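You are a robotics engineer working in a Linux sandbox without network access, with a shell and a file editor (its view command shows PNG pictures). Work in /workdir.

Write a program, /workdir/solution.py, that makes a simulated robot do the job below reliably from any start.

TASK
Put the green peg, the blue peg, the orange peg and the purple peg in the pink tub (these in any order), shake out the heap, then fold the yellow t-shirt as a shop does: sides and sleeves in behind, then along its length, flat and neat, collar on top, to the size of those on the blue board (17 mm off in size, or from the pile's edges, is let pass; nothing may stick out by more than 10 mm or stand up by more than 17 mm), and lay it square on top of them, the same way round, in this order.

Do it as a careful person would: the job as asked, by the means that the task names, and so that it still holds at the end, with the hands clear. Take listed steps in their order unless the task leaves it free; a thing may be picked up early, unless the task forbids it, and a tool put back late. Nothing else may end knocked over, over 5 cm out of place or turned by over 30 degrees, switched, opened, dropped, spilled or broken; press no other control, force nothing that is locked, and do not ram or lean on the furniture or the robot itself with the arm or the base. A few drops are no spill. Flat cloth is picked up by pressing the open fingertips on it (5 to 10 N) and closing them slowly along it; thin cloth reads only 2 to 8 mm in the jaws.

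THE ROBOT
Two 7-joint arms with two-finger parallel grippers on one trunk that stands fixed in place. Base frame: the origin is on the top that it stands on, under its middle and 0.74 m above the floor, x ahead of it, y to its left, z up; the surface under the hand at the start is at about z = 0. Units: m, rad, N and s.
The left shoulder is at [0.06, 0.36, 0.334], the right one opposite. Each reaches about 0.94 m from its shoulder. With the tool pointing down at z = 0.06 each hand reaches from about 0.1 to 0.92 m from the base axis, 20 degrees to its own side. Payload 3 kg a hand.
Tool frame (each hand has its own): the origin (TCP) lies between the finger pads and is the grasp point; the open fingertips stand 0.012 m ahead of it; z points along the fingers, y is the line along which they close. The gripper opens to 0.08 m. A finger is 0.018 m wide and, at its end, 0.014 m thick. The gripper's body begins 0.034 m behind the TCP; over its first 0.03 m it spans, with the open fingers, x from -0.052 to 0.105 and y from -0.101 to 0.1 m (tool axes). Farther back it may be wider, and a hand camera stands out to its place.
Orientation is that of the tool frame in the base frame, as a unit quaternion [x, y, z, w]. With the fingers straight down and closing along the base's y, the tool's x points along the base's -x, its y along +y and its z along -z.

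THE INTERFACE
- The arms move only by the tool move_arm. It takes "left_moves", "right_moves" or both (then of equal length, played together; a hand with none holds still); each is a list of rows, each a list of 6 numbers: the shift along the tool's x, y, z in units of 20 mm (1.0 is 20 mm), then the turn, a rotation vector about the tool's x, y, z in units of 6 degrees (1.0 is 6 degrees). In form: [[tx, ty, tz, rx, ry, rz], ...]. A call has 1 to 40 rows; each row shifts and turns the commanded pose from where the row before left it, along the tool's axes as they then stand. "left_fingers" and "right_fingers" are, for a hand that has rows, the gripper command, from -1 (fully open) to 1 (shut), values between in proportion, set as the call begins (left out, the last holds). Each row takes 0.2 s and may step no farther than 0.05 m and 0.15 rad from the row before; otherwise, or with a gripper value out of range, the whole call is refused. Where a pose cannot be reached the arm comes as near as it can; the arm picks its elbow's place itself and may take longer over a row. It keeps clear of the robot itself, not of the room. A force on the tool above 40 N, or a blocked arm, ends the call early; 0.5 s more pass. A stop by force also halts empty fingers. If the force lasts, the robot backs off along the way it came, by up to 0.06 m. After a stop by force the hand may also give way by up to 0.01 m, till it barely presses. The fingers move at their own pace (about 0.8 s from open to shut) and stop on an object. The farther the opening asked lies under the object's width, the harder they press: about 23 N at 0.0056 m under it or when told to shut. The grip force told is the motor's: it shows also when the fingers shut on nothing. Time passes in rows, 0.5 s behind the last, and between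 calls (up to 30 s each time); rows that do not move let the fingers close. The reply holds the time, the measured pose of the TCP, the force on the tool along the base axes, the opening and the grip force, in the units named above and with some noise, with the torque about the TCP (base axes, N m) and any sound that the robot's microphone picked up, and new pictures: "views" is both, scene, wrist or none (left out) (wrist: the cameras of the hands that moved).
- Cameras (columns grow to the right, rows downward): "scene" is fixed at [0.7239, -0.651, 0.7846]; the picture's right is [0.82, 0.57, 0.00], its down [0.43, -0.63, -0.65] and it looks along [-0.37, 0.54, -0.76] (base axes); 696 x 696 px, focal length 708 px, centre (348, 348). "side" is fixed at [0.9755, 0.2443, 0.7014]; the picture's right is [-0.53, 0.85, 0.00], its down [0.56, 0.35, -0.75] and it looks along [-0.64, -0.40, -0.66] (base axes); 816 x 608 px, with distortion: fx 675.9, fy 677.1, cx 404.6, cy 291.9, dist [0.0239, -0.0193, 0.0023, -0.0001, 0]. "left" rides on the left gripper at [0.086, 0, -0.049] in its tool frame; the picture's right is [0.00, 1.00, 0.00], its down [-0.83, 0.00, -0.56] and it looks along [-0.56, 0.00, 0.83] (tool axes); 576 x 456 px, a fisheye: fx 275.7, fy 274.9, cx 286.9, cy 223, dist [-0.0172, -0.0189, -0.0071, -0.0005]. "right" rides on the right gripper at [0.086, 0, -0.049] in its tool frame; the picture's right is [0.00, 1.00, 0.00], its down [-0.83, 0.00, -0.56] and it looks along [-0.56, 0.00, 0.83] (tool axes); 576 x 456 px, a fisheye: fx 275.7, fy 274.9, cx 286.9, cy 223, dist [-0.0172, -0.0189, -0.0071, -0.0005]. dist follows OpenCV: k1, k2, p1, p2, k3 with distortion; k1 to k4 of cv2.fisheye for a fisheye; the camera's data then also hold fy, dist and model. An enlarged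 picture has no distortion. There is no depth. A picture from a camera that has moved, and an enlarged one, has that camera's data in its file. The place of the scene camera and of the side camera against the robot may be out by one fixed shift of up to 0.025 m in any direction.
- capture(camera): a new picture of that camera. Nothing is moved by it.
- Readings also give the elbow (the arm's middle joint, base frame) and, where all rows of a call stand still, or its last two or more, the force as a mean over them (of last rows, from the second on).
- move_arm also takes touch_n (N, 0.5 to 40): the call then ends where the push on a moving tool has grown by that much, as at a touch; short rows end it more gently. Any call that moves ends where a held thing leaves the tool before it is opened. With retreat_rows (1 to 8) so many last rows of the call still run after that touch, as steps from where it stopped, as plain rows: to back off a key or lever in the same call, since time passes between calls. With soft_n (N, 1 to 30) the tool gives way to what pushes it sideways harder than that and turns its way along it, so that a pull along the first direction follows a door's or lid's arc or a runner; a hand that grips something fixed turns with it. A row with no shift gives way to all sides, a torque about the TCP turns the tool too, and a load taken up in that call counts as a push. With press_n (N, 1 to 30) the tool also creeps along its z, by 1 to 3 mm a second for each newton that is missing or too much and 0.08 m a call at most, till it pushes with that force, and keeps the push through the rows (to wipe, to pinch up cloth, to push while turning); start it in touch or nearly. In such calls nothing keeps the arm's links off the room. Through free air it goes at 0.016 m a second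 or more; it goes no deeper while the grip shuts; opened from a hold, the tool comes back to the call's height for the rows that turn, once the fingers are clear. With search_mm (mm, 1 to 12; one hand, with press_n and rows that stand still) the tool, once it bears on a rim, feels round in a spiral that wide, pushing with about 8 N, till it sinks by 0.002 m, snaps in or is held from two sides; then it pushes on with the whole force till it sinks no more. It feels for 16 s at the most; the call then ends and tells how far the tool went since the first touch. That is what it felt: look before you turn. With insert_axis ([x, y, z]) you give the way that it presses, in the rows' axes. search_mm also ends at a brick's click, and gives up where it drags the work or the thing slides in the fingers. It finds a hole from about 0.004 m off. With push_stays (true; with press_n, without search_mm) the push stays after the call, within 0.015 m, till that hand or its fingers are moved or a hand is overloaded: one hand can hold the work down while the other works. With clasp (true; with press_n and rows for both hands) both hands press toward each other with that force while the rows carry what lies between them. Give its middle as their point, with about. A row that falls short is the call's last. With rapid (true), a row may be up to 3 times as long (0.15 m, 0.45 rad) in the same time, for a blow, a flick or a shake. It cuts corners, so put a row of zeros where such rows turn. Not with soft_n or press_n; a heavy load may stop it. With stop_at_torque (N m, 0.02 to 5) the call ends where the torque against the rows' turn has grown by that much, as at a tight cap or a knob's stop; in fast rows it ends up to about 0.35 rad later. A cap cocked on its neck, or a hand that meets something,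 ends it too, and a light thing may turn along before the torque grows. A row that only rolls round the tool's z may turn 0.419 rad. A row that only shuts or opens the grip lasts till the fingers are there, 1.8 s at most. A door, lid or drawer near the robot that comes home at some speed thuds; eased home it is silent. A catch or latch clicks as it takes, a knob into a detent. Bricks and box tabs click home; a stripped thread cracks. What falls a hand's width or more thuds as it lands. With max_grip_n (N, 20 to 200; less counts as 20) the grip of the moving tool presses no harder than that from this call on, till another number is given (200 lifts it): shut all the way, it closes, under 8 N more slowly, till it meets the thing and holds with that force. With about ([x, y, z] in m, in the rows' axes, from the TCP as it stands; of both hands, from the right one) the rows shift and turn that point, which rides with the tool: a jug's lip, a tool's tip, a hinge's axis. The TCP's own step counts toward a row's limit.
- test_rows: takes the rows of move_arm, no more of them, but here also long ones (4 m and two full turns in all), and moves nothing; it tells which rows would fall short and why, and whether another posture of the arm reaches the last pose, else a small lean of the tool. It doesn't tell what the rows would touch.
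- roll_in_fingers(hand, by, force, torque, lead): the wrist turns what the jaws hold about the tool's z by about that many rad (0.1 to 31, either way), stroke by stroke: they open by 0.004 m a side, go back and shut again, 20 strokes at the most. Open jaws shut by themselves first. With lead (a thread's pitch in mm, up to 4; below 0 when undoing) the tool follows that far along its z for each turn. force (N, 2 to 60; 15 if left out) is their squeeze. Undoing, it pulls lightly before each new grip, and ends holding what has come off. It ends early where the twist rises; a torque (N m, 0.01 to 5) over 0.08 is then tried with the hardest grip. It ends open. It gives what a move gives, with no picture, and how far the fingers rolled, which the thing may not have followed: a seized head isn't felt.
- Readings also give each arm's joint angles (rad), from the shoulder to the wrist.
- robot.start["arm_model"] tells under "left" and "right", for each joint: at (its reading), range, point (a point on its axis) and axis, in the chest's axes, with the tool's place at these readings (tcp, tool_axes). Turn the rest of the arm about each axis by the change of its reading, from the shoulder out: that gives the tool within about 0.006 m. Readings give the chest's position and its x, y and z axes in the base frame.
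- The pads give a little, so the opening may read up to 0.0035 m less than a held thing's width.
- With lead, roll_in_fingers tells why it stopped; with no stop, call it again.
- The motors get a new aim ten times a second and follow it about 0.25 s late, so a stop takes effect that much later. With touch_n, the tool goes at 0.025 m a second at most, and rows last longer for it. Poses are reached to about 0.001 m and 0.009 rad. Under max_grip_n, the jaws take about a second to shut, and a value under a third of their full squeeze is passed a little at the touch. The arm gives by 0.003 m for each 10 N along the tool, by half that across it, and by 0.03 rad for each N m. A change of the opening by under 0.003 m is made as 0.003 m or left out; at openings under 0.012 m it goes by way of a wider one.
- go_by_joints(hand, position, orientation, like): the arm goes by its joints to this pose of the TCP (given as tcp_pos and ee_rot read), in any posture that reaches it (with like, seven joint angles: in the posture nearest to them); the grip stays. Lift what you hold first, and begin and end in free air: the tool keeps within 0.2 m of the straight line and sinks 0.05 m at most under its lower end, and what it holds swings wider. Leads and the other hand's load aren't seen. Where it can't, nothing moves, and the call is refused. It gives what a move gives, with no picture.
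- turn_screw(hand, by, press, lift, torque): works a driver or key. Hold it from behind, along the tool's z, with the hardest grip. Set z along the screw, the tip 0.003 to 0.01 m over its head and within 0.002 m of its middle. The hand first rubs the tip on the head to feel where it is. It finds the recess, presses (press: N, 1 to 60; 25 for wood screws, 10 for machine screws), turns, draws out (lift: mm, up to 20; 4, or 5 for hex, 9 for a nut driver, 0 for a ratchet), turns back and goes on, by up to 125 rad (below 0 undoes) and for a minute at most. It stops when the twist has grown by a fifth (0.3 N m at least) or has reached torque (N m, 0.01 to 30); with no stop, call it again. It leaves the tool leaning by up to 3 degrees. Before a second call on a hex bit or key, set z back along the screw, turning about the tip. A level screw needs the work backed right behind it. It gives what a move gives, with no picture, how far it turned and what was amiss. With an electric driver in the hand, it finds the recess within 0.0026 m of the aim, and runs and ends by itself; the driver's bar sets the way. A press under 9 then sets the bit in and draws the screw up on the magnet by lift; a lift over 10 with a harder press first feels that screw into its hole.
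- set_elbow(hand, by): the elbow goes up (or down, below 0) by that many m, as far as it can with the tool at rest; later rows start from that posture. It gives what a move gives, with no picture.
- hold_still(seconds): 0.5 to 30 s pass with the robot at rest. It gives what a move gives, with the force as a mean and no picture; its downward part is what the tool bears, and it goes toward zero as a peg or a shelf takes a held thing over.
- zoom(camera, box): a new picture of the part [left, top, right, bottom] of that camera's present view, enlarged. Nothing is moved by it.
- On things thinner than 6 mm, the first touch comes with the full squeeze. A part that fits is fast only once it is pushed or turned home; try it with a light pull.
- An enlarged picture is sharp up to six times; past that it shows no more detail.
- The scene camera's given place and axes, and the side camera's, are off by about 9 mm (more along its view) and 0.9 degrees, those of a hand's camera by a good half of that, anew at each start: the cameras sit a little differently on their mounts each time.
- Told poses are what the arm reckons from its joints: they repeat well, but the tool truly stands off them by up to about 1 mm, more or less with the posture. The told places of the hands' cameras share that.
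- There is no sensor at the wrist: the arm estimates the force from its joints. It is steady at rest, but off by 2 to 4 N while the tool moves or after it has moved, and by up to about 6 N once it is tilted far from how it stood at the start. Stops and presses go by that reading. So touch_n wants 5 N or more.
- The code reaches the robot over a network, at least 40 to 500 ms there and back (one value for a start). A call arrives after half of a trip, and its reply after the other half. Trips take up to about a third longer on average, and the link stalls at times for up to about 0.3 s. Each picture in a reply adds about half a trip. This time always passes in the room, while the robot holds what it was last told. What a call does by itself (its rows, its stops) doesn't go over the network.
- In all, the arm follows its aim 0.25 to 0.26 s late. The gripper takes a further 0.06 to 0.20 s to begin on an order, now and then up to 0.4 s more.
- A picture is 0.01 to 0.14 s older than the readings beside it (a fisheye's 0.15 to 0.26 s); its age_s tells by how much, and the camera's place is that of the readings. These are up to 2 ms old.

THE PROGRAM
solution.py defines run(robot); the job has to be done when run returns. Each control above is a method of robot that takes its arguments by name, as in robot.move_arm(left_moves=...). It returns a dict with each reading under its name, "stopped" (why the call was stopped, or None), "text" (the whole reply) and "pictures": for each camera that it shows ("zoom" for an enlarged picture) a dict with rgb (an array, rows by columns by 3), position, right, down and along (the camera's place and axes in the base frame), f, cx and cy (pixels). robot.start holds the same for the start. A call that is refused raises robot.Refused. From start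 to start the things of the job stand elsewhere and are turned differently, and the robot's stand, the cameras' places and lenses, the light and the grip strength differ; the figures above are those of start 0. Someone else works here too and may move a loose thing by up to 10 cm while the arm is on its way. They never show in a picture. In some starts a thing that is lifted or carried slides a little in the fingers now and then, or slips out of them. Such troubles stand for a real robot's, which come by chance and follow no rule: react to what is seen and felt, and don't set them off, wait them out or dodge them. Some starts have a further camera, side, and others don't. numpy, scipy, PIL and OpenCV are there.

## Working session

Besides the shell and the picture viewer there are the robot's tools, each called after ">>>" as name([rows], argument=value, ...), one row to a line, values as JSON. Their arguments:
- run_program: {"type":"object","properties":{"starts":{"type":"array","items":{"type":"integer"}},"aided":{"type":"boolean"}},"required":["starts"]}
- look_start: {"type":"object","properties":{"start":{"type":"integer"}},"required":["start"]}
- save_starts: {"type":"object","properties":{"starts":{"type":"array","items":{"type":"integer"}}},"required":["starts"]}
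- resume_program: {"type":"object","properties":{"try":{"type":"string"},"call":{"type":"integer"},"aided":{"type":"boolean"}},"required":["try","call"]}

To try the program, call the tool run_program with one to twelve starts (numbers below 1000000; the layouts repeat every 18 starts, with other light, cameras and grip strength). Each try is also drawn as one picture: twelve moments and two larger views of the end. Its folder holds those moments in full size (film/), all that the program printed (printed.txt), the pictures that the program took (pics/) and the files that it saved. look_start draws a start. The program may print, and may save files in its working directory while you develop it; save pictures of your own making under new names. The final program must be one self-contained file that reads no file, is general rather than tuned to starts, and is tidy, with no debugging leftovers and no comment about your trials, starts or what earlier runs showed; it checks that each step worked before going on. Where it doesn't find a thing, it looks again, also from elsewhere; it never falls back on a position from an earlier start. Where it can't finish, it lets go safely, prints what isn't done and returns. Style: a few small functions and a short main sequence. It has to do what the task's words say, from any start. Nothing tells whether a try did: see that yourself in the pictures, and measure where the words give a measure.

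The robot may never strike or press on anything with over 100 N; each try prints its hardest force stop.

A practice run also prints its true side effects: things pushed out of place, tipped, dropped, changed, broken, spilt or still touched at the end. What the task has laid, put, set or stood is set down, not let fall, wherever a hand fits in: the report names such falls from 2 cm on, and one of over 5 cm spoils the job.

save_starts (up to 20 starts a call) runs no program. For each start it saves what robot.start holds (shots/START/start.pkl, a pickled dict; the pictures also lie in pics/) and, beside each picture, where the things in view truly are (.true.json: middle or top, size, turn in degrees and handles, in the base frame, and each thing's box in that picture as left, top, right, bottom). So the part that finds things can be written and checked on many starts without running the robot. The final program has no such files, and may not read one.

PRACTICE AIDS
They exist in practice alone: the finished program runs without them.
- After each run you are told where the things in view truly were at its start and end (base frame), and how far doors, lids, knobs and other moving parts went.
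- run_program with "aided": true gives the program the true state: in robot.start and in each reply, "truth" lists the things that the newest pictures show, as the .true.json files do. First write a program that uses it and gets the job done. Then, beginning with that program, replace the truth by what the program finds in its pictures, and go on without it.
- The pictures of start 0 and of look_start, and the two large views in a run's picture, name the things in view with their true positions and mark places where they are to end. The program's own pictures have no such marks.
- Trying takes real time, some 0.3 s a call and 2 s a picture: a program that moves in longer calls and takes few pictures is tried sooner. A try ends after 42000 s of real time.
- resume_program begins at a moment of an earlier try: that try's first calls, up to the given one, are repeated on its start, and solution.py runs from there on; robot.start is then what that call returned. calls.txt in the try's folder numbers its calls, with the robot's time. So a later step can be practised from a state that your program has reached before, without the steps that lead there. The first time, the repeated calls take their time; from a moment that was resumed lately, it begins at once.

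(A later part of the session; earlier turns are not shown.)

```bash
cd /workdir && ls && ls dev src && wc -l src/*
```

```text
__pycache__
dev
pics
runs
shots
solution.py
src
start0
dev:
cal.py
chroma.py
colstat.py
dry.py
e2.py
e3.py
e4.py
e5.py
e6.py
e7.py
e8.py
ed.py
fake.py
fk7.py
geo.pkl
geo.py
geo2.py
lab0.py
lay.py
lib0.py
lib1.py
log.py
looks.py
maps.pkl
maps.py
mk.sh
o1.txt
o2.txt
o3.txt
p.out
sheet.py
sl.sh
src_v4
src_v5
src_v6
src_v7
src_v8
t_ap.py
t_arm.py
t_cal.py
t_cal2.py
t_d.py
t_d2.py
t_end.py
t_fit.py
t_fit2.py
t_fit3.py
t_gen.py
t_geo.py
t_hor.py
t_hor2.py
t_hor3.py
t_lay.py
t_looks.py
t_map.py
t_new.py
t_or.py
t_pinch.py
t_site.py
t_stack.py
t_step.py
t_strip.py
t_tab.py
t_tw.py
t_tw2.py
use.py
v
x1.py
x2.py
x3.py
x4.py
x5.py
x6.py
x7.py
x8.py

src:
p1_core.py
p2_eyes.py
p3_things.py
p4_work.py
p5_pegs.py
p6_cloth.py
  286 src/p1_core.py
  140 src/p2_eyes.py
   97 src/p3_things.py
  149 src/p4_work.py
  115 src/p5_pegs.py
  413 src/p6_cloth.py
 1200 total
```

```bash
cd /workdir && cat src/p6*
```

```text
# ---------------------------------------------------------------- seeing the shirt

K = dict(e1=0.014, e2=0.0, flare=0.008, w_hem=-0.016, w_sh=-0.013, gap=0.05, len_gap=0.055, length=-0.004, p0=-45, twist=22, rolls=(30, -30),
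         inset=0.022, lay_z=0.021, start=-0.095, end=0.078, loose=0.04, p0r=32, twist_r=28)


class Outline:
    """The shirt as it lies, measured along an axis from collar to hem and across it to the left."""

    def __init__(self, view, middle, yaw, z=0.005):
        grid = grid_about(middle, 0.34, yaw)
        yellow = view.shows(grid, z, "yellow")
        found = blobs(opened(yellow == 1, 1), 1500)
        if not found:
            raise Trouble("the shirt isn't in sight")
        cloth = ndimage.binary_fill_holes(closed(found[0], 3))
        rim = cv2.dilate(np.pad(cloth, 2).astype("u1"), disc(2)) > 0
        self.whole = not np.isnan(np.pad(yellow, 2, constant_values=np.nan)[rim]).any()
        self.front_up = (opened(view.shows(grid, z, "blue", "board") == 1, 1) & cloth).sum() * CELL ** 2 > 0.001
        self.points = grid[cloth]
        self.middle = self.points.mean(0)
        self.turn_to(yaw)

    def turn_to(self, yaw):
        self.yaw, self.axes = yaw, heading(np.array([yaw, yaw + 90]))
        self.along, self.across = self.axes @ self.points.T

    def place(self, along, across):
        return np.array([along, across]) @ self.axes

    def ends(self, across, width=0.012):
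        """Where the cloth begins and ends along the axis, on a line beside it."""
        band = self.along[abs(self.across - across) < width / 2]
        if len(band) == 0:
            raise Trouble("the shirt isn't as it was laid")
        return np.array([band.min(), band.max()])

    def sides(self, first, last):
        """The right and left edges at each centimetre between two distances from the hem."""
        hem = np.percentile(self.along, 99.5)
        bands = [self.across[abs(hem - self.along - station) < 0.003] for station in np.arange(first, last, 0.01)]
        if min(map(len, bands)) == 0:
            raise Trouble("the shirt isn't as it was laid")
        return np.array([[band.min(), band.max()] for band in bands])

    def square_up(self, first, last, weights=(0.5, 0.5)):
        """Turn the axis along the side edges between two distances from the hem; gives the edges."""
        for _ in range(2):
            edge = self.sides(first, last) @ weights
            self.turn_to(self.yaw - np.degrees(np.arctan(np.polyfit(np.arange(len(edge)) * 0.01, edge, 1)[0])))
        return np.median(self.sides(first, last), 0)

    def hem(self, yaw):
        """The right and left corners of a square end that faces about toward yaw, or None."""
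        for _ in range(3):
            right, left = (self.points[np.argmax(self.points @ heading(yaw + turn))] for turn in (-45, 45))
            span, yaw = norm(left - right), bearing(left - right) - 90
        along, across = heading(np.array([yaw, yaw + 90])) @ (self.points - (left + right) / 2).T
        end = (along > -0.07) & (along < -0.01)
        filled = (end & (abs(across) < span / 2 - 0.01)).sum() * CELL ** 2 / (0.06 * (span - 0.02))
        square = filled > 0.9 and along.max() < 0.025 and abs(across[end]).max() < span / 2 + 0.03
        return (right, left) if square and 0.14 < span < 0.345 else None

    def tip(self, yaw, radius=0.035):
        """The middle of the cloth round its farthest point in a direction."""
        farthest = self.points[np.argmax(self.points @ heading(yaw))]
        return self.points[norm(self.points - farthest) < radius].mean(0)

    def long_axis(self):
        """The bearing of the shirt's long axis, toward the left arm."""
        yaw = bearing(np.linalg.eigh(np.cov(self.points.T))[1][:, 1])
        return near(yaw, bearing(SHOULDER["left"][:2] - self.middle) + 10)


def see_shirt(work, middle, yaw):
    """The shirt's outline from right over it; looks all over the table if it isn't near the middle given."""
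    for _ in range(4):
        try:
            shirt = Outline(work.look(middle), middle, yaw)
            if shirt.whole and norm(shirt.middle - middle) < 0.12:
                return shirt
            middle = shirt.middle
        except Trouble:
            middle = shirt_place(work.survey(SURVEY[2::-1]))
    raise Trouble("the shirt isn't in full view")


def see_pile(work):
    work.pile = Pile([work.look(work.pile.middle, 0.2, 0.42)], work.pile)
    return work.pile


def shirt_place(views):
    found = blobs(covered(views, TABLE, 0.02, "yellow"), 1000)
    if not found:
        raise Trouble("the shirt isn't in sight")
    return TABLE[found[0]].mean(0)


# ---------------------------------------------------------------- handling cloth

PINCH_Z = 0.0125
SIDES = {"left": 1, "right": -1}
PINCH = {1: (2, 0.04, 20)}


def check_hold(arms, hands):
    if not all(arms.holds(hand) and arms.opening(hand) < 0.03 for hand in hands):
        raise Trouble("the cloth isn't in the fingers")


def pinching(point, yaw, pitch=0.0, roll=0.0):
    """Waypoints over a point of the cloth and on it."""
    return [pose_at(point, z, yaw, pitch, roll) for z in (0.1, PINCH_Z)]


def nip(arms, poses, gap, thickness):
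    """Press the open fingertips on the cloth and shut them; again, wider and harder, if layers are missed."""
    for hand, pose in poses.items():
        pitch = np.radians(pose[4])
        stiffer = np.interp(norm(pose[:2] - SHOULDER[hand][:2]), [0.3, 0.5], [0.001, 0])
        pose[2] += 0.012 * (np.cos(pitch) - 1) + 0.009 * abs(np.sin(pitch)) + stiffer
    arms.follow({hand: [raised(pose, pose[2] + rise) for rise in (0.03, 0.012, 0.005, 0.002, 0)] for hand, pose in poses.items()})
    arms.shut(poses, max_grip_n=25)
    for more in (1, 2):
        thin = {hand: pose for hand, pose in poses.items() if arms.opening(hand) < thickness}
        if thin:
            arms.follow({hand: [pose] * 4 + [raised(pose, pose[2] - 0.001 * more)]
                         for hand, pose in thin.items()}, opening=gap + 0.008 * more)
            arms.shut(thin)
    check_hold(arms, poses)


def pinch(work, plans, gap, thickness=0.0006):
    """Pinch the cloth as the first fit plan begins; gives the rest of its ways."""
    ways = work.approach(plans, gap)
    nip(work.arms, {hand: way[1].copy() for hand, way in ways.items()}, gap, thickness)
    return part(ways, 2)


def leaning(yaw, toward, lean):
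    """Yaw, pitch and roll of a hand whose body leans toward a bearing."""
    return np.r_[yaw, lean * heading(yaw - toward)]


def laying(end, travel, drop, yaw, z, lean=25.0, stroke=0.045):
    """Waypoints that lay cloth which hangs by drop so that the fingers finish at end, stroke it, and rise."""
    way = [pose_at(end - heading(travel) * (h - z), h, yaw) for h in np.linspace(drop, 0.06, 3 if drop > 0.2 else 2)]
    beyond, tilt = end + stroke * heading(travel), leaning(yaw, travel, lean)
    return way + [pose_at(end, z, *tilt), pose_at(beyond, z, *tilt), pose_at(beyond, 0.12, yaw)]


def lay_down(arms, ways, opening=0.016):
    """Follow the ways to the third last waypoint, open there, and stroke the held edge flat on the way out."""
    arms.follow(part(ways, 0, -2), step=0.04)
    arms.follow({hand: [way[-3]] * 2 + [*np.linspace(way[-3], way[-2], 5), way[-2] + [0, 0, 0.03, 0, 0, 0], way[-1]]
                 for hand, way in ways.items()}, opening=opening)


def shake(arms, yaw):
    """Flick what hangs between the hands to and fro."""
    offsets = [np.r_[out * heading(yaw), up, 0, 0, 0] for out, up in
               ((0.055, 0.045), (-0.045, 0), (0.055, 0.045), (-0.045, 0), (0.035, 0.04), (0, 0), (0, 0))]
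    arms.play({hand: arms.pose(hand) + offsets for hand in HANDS}, rapid=True)
    check_hold(arms, HANDS)


# ---------------------------------------------------------------- shaking out

Site = namedtuple("Site", "hem yaw middle")
# A t-shirt's rough outline, from the middle of its hem, and where the hands will work on it.
SHIRT = np.array([[along, side * across] for side in (1, -1) for along, across in
                  [(0, 0), (0, 0.08), (0, 0.156), (-0.06, 0.156), (-0.12, 0.156), (-0.18, 0.156), (-0.27, 0.2),
                   (-0.33, 0.2), (-0.39, 0.125), (-0.44, 0.055), (-0.15, 0.06), (-0.3, 0.08)]])
STANCES = [((-0.44, 0.14, 0.5), (-0.44, -0.14, 0.5)), ((0, 0.14, 0.02), (0, -0.14, 0.02)),
           ((0, 0.09, 0.02), (-0.395, 0.09, 0.02)), ((0, -0.09, 0.02), (-0.395, -0.09, 0.02))]


def choose_site(table):
    """The place with the most room for the flat shirt, in reach of both hands."""
    hems, best = TABLE[::3, ::3][table.room[::3, ::3] > 0.01], []
    for yaw in range(-10, 91, 5):
        axes = heading(np.array([yaw, yaw + 90]))
        score = table.read(table.room, hems[:, None] + SHIRT @ axes).min(1).clip(None, 0.06)
        top = np.argsort(-score)[:400]
        for stance in STANCES:
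            poses = {hand: np.c_[hems[top] + place[:2] @ axes, np.tile([place[2], 0, 0, 0], (len(top), 1))]
                     for hand, place in zip(HANDS, np.array(stance))}
            for hand, pose in poses.items():
                pose[:, 3] = bearing(pose[:, :2] - SHOULDER[hand][:2]) + WRIST_MIDDLE[hand]
                score[top] = np.min([score[top], reach_margin(hand, pose) + 0.03, norm(pose[:, :2]) - 0.15], 0)
            score[top] = np.minimum(score[top], arms_apart(poses) + 0.03)
        best.append((score[top].max(), yaw, hems[top[score[top].argmax()]]))
    _, yaw, hem = max(best, key=lambda entry: entry[0])
    return Site(hem, yaw, hem - 0.22 * heading(yaw))


def pull_out(work, heap, site):
    """Draw the heap's end toward the left hand; gives where the heap's middle then lies."""
    yaw = heap.long_axis()
    tip, tail = heap.tip(yaw), heap.tip(yaw + 180)
    ends = grid_about(tip, 0.3, cell=0.01).reshape(-1, 2)
    ends = ends[(abs(norm(ends - tip) - 0.24) < 0.02) & (norm(ends - tail) > min(0.35, norm(tip - tail) + 0.2))]
    score = [work.table.read(work.table.room, tip + (ends - tip) * share) - 0.05 for share in (0.5, 0.75, 1)]
    for hand in HANDS:
        out = norm(ends - SHOULDER[hand][:2])
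        score += [0.76 - out, out - 0.27]
    end = ends[np.argmax(np.min(score, 0))]
    drawn = yaw + wrap(bearing(end - heap.middle) - yaw)
    way = [*pinching(tip, yaw), pose_at(tip, 0.06, yaw), pose_at((tip + end) / 2, 0.12, (yaw + drawn) / 2),
           *laying(end, drawn, 0.06, drawn, 0.024, 0, 0.03)[1:]]
    lay_down(work.arms, pinch(work, either_hand(work.table, way, PINCH), 0.05), 0.04)
    return (end + tail) / 2


def two_ends(shirt):
    """For each hand, the end of the shirt on its side."""
    return {hand: shirt.tip(shirt.long_axis() + 90 - 90 * side) for hand, side in SIDES.items()}


def spread(work, drawn, site):
    """Lift the shirt by its two ends, stretch it, shake it, and lay it down toward the robot."""
    arms, ways, (along, across) = work.arms, {}, heading(np.array([site.yaw, site.yaw + 90]))
    start, yaw = site.yaw + 90 + wrap(drawn.long_axis() - site.yaw - 90), site.yaw + 90
    for (hand, side), tip in zip(SIDES.items(), two_ends(drawn).values()):
        held = site.hem - 0.13 * along + side * 0.165 * across
        ways[hand] = [*pinching(tip, start), pose_at(tip, 0.2, start),
                      pose_at(0.7 * tip + 0.3 * held, 0.42, 0.7 * start + 0.3 * yaw), pose_at(held, 0.42 - 0.015 * side, yaw),
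                      *(pose_at(site.hem + out * along + side * wide * across, z, yaw) for out, wide, z in
                        ((0, 0.23, 0.33 - 0.015 * side), (-0.17, 0.21, 0.17), (-0.33, 0.17, 0.04), (-0.33, 0.17, 0.04), (-0.33, 0.17, 0.13)))]
    ways = pinch(work, fitted(work.table, ways, PINCH), 0.05)
    arms.follow(part(ways, 0, 3))
    check_hold(arms, HANDS)
    arms.follow({hand: [way[2] + np.r_[SIDES[hand] * 0.05 * across, 0, 0, 0, 0]] for hand, way in ways.items()})
    arms.follow({hand: [way[2] + np.r_[SIDES[hand] * 0.085 * across, 0, 0, 0, 0]] for hand, way in ways.items()}, step=0.01, touch_n=5)
    span = (arms.pose("left") - arms.pose("right"))[:2] @ across - 0.015
    for hand, way in ways.items():
        out = SIDES[hand] * (way[2:, :2] - site.hem) @ across
        way[2:, :2] += np.outer(SIDES[hand] * (np.minimum(np.r_[span, out[1:]], span / 2) - out), across)
    arms.follow(part(ways, 2, 3))
    shake(arms, site.yaw)
    lay_down(arms, part(ways, 3), 0.05)
    return site.middle + 0.03 * along


def lay_flat(work, shirt, site):
    """Lift the shirt by its hem's corners, shake it, and lay it out with the collar toward the robot."""
    arms, ways, grips = work.arms, {}, {}
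    right, left = shirt.hem(site.yaw)
    shirt.turn_to(site.yaw + wrap(bearing(left - right) - 90 - site.yaw))
    for (hand, side), corner in zip(SIDES.items(), (left, right)):
        across = corner @ shirt.axes[1] - side * 0.016
        grips[hand] = shirt.place(shirt.ends(across)[1] - 0.005, across)
    span, along = norm(grips["left"] - grips["right"]) - 0.003, heading(site.yaw)
    for hand, side in SIDES.items():
        end = site.hem + side * heading(site.yaw + 90) * span / 2 - 0.026 * along
        ways[hand] = [*pinching(grips[hand], shirt.yaw + 90), pose_at(grips[hand] - 0.12 * shirt.axes[0], 0.25, shirt.yaw + 90),
                      pose_at(end - 0.3 * along, 0.5, site.yaw + 90), *laying(end, site.yaw, 0.47, site.yaw + 90, 0.023)]
    ways = pinch(work, fitted(work.table, ways, PINCH), 0.045)
    arms.follow(part(ways, 0, 2))
    shake(arms, site.yaw)
    lay_down(arms, part(ways, 2))
    return site.middle


# ---------------------------------------------------------------- folding

def side_plans(table, shirt, side, at_hem, at_shoulder, beyond):
    """Plans that lift the shirt on a line along it, so that its side hangs, and lay it back with the side underneath.

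    The line is laid a little beyond where it lay, which draws the body taut."""
    grips = {"left": shirt.place(shirt.ends(at_hem)[1] - 0.014, at_hem),
             "right": shirt.place(shirt.ends(at_shoulder)[0] + 0.02, at_shoulder)}
    out = side * shirt.axes[1]
    return fitted(table, {hand: [*pinching(grip, shirt.yaw), pose_at(grip - 0.015 * out, 0.06, shirt.yaw),
                                 *laying(grip + beyond * out, shirt.yaw + 90 * side, 0.16, shirt.yaw, 0.026)]
                          for hand, grip in grips.items()}, PINCH)


def fold_first_side(work, shirt, site):
    """Fold the side that has more room, and draw the shirt that way if the other side needs it."""
    middle, half, options = shirt.square_up(0.03, 0.2).mean(), work.pile.size[1] / 2 - 0.007, []
    for shift, side in itertools.product((0, 0.015, 0.03), (1, -1)):
        first = side_plans(work.table, shirt, side, middle + side * (half - K["flare"]), middle + side * half, K["e1"] + shift)
        moved = copy.copy(shirt)
        moved.points = shirt.points + side * (shift + 0.015) * shirt.axes[1]
        moved.turn_to(shirt.yaw)
        line = middle + side * (shift + 0.015 - half)
        options.append((max(first[0].lack, side_plans(work.table, moved, -side, line, line, K["e2"])[0].lack), first))
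        if options[-1][0] < 0.002:
            break
    lay_down(work.arms, pinch(work, min(options, key=lambda option: round(option[0], 3))[1], K["gap"], 0.0029))
    return shirt.middle


def fold_second_side(work, shirt, site):
    """Fold the side whose sleeve still shows, to the width of the pile."""
    body, chest = np.median(shirt.sides(0.03, 0.2), 0), shirt.sides(0.27, 0.35)
    side = 1 if chest[:, 1].max() - body[1] > body[0] - chest[:, 0].min() else -1
    done = (1 - side) // 2
    shirt.square_up(0.01, 0.39, np.eye(2)[done])
    at_hem, at_shoulder = (np.median(shirt.sides(first, first + 0.06)[:, done]) for first in (0.02, 0.33))
    plans = side_plans(work.table, shirt, side, at_hem + side * (work.pile.size[1] + K["w_hem"]), at_shoulder + side * (work.pile.size[1] + K["w_sh"]), K["e2"])
    lay_down(work.arms, pinch(work, plans, K["gap"], 0.0029))
    return shirt.middle


def stack_plans(table, strip, pile):
    """Plans that lift the strip on the line of its last fold and lay it on the pile, the hem's half underneath.

    The sides stay tucked in only if each hand turns outward after its pinch. Over the pile the left hand has to lean
    inward, away from its arm's base, so it pinches first and leaning farther in still."""
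    strip.square_up(0.03, 0.38)
    line = np.percentile(strip.along, 0.02) + pile.size[0] + K["length"]
    from_hem = np.percentile(strip.along, 99.5) - line
    edges = np.median(strip.sides(from_hem - 0.02, from_hem + 0.02), 0)
    middle, yaw = np.median(strip.sides(from_hem, from_hem + 0.17).mean(1)), strip.yaw + wrap(pile.yaw - strip.yaw)
    laid = [(K["start"], 0.245), *np.linspace((K["start"], 0.205), (K["end"] - 0.04, 0.055), 4),
            (K["end"], K["lay_z"]), (K["end"] + 0.04, K["lay_z"]), (K["end"] + 0.04, 0.11)]

    def way(hand, across, lean, twist, roll):
        side, grip, hang = SIDES[hand], strip.place(line, across), lean + twist
        aside = grip - 0.13 * strip.axes[1]
        start = {"left": [(grip, 0.1, lean), (grip, PINCH_Z, lean), *[(grip, 0.022, max(lean, 0))] * 3],
                 "right": [*[(aside, 0.16, lean)] * 3, (grip, 0.1, lean), (grip, PINCH_Z, lean)]}[hand]
        poses = [pose_at(point, z, strip.yaw - 90 * side, -tilt)
                 for point, z, tilt in [*start, (grip, 0.06, start[-1][2] + 7 * (lean > 0)), (grip, 0.2, max(hang, -10))]]
        tips = [pose_at(grip, pile.top + 0.245, strip.yaw - 90 * side, -hang, -side * roll / 2)]
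        for (along, z), share in zip(laid, (1, 1, 1, 0.6, 0.3, 0, 0, 0)):
            tips.append(pose_at(pile.middle + [along, across - middle] @ heading(np.array([yaw, yaw + 90])), pile.top + z, yaw - 90 * side,
                                -share * hang - (1 - share) * min(hang, lean + 5), -side * (share * roll + (1 - share) * 25)))
        tips = np.array([tips[0], np.mean(tips[:2], 0), *tips[1:]])
        tips[:, :3] -= rotation(tips).apply([0, 0, 0.012]) + 0.008 * rotation(tips).apply([0, 0, 1]) * [1, 1, 0]
        return [*poses, *tips]

    firm = {1: ((2, 0.06), (1, 0.03), (20, 0.03)), 4: ((0.3, 2), (0.03, 0.2), (0.3, 20)), 6: (0.2, (0.03, 0.2), 0.05),
            **{index: (0.2, (hold, 0.1), K["loose"]) for index, hold in zip(range(7, 13), (0.3, 0.3, 0.3, 0.3, 0.3, 0.1))}}
    return sorted((plan for roll in K["rolls"] for plan in fitted(table, {
        "left": way("left", edges[1] - K["inset"], K["p0"], K["twist"], roll),
        "right": way("right", edges[0] + 0.015, K["p0r"], K["twist_r"], 0)}, firm, 0.002)), key=lambda plan: plan.cost)


def stack(work, strip, site):
    """Fold the strip along its length onto the pile."""
    arms, gap = work.arms, K["len_gap"]
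    ways = work.approach(stack_plans(work.table, strip, see_pile(work)), gap)
    nip(arms, {"left": ways["left"][1].copy()}, gap, 0.004)
    arms.follow(part(ways, 2, 4))
    nip(arms, {"right": ways["right"][4].copy()}, gap, 0.004)
    lay_down(arms, part(ways, 5), 0.02)
    return work.pile.middle


def next_step(shirt, site):
    """What the shirt needs next, going by how it lies."""
    hem = shirt.hem(site.yaw)
    if hem and shirt.front_up and abs(wrap(bearing(hem[1] - hem[0]) - 90 - site.yaw)) < 25:
        length, width = np.ptp(shirt.along), np.ptp(shirt.square_up(0.03, 0.17))
        for shortest, narrowest, widest, step in ((0.415, 0.29, 0.34, fold_first_side), (0.415, 0.215, 0.28, fold_second_side),
                                                  (0.415, 0.15, 0.215, stack)):
            if 0 < length - shortest < 0.075 and narrowest < width <= widest:
                return step
    if hem and norm(hem[1] - hem[0]) > 0.265:
        return lay_flat
    ends = two_ends(shirt)
    in_reach = all(norm(end - SHOULDER[hand][:2]) < 0.82 for hand, end in ends.items())
    return spread if in_reach and norm(ends["left"] - ends["right"]) > 0.27 else pull_out


def faults(work):
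    """What is amiss with the shirt as it lies on the pile."""
    pile = work.pile
    shirt = Outline(work.look(pile.middle, 0.2, 0.42), pile.middle, pile.yaw, pile.top + 0.016)
    edges = np.percentile([shirt.along, shirt.across], [0.02, 99.98], 1) - shirt.axes @ pile.middle
    size, off = abs(edges[1] - edges[0] - pile.size).max(), abs(edges - np.outer([-0.5, 0.5], pile.size)).max()
    return [text for text, amiss in ((f"the shirt is {1000 * size:.0f} mm off the size of the others", size > 0.017),
                                     (f"the shirt lies {1000 * off:.0f} mm off the pile's edges", off > 0.017),
                                     ("the shirt's front isn't on top", not shirt.front_up)) if amiss]


def fold_shirt(work, views):
    """Look at the shirt and do what it needs next, till it is on the pile; gives what is amiss."""
    work.pile = Pile(views)
    work.arms.table = Table(views, work.pile)
    site, middle = choose_site(work.table), shirt_place(views)
    see_pile(work)
    for _ in range(K.get("rounds", 12)):
        try:
            shirt = see_shirt(work, middle, site.yaw)
            step = next_step(shirt, site)
            middle = step(work, shirt, site)
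            if step is stack:
                return faults(work)
        except Trouble as trouble:
            print(f"Looking again: {trouble}.")
            work.let_go()
    return ["the shirt isn't folded and on the pile"]


def run(robot):
    work, undone = Work(robot), []
    try:
        views, left_out = put_pegs_away(work)
        undone += [f"the {colour} peg isn't in the tub" for colour in left_out]
        undone += fold_shirt(work, views)
    except (Trouble, robot.Refused) as trouble:
        undone.append(f"the job was broken off: {trouble}")
        work.let_go()
    with suppress(Trouble):
        work.go({})
    print("Not done: " + "; ".join(undone) + "." if undone else "Done.")
```

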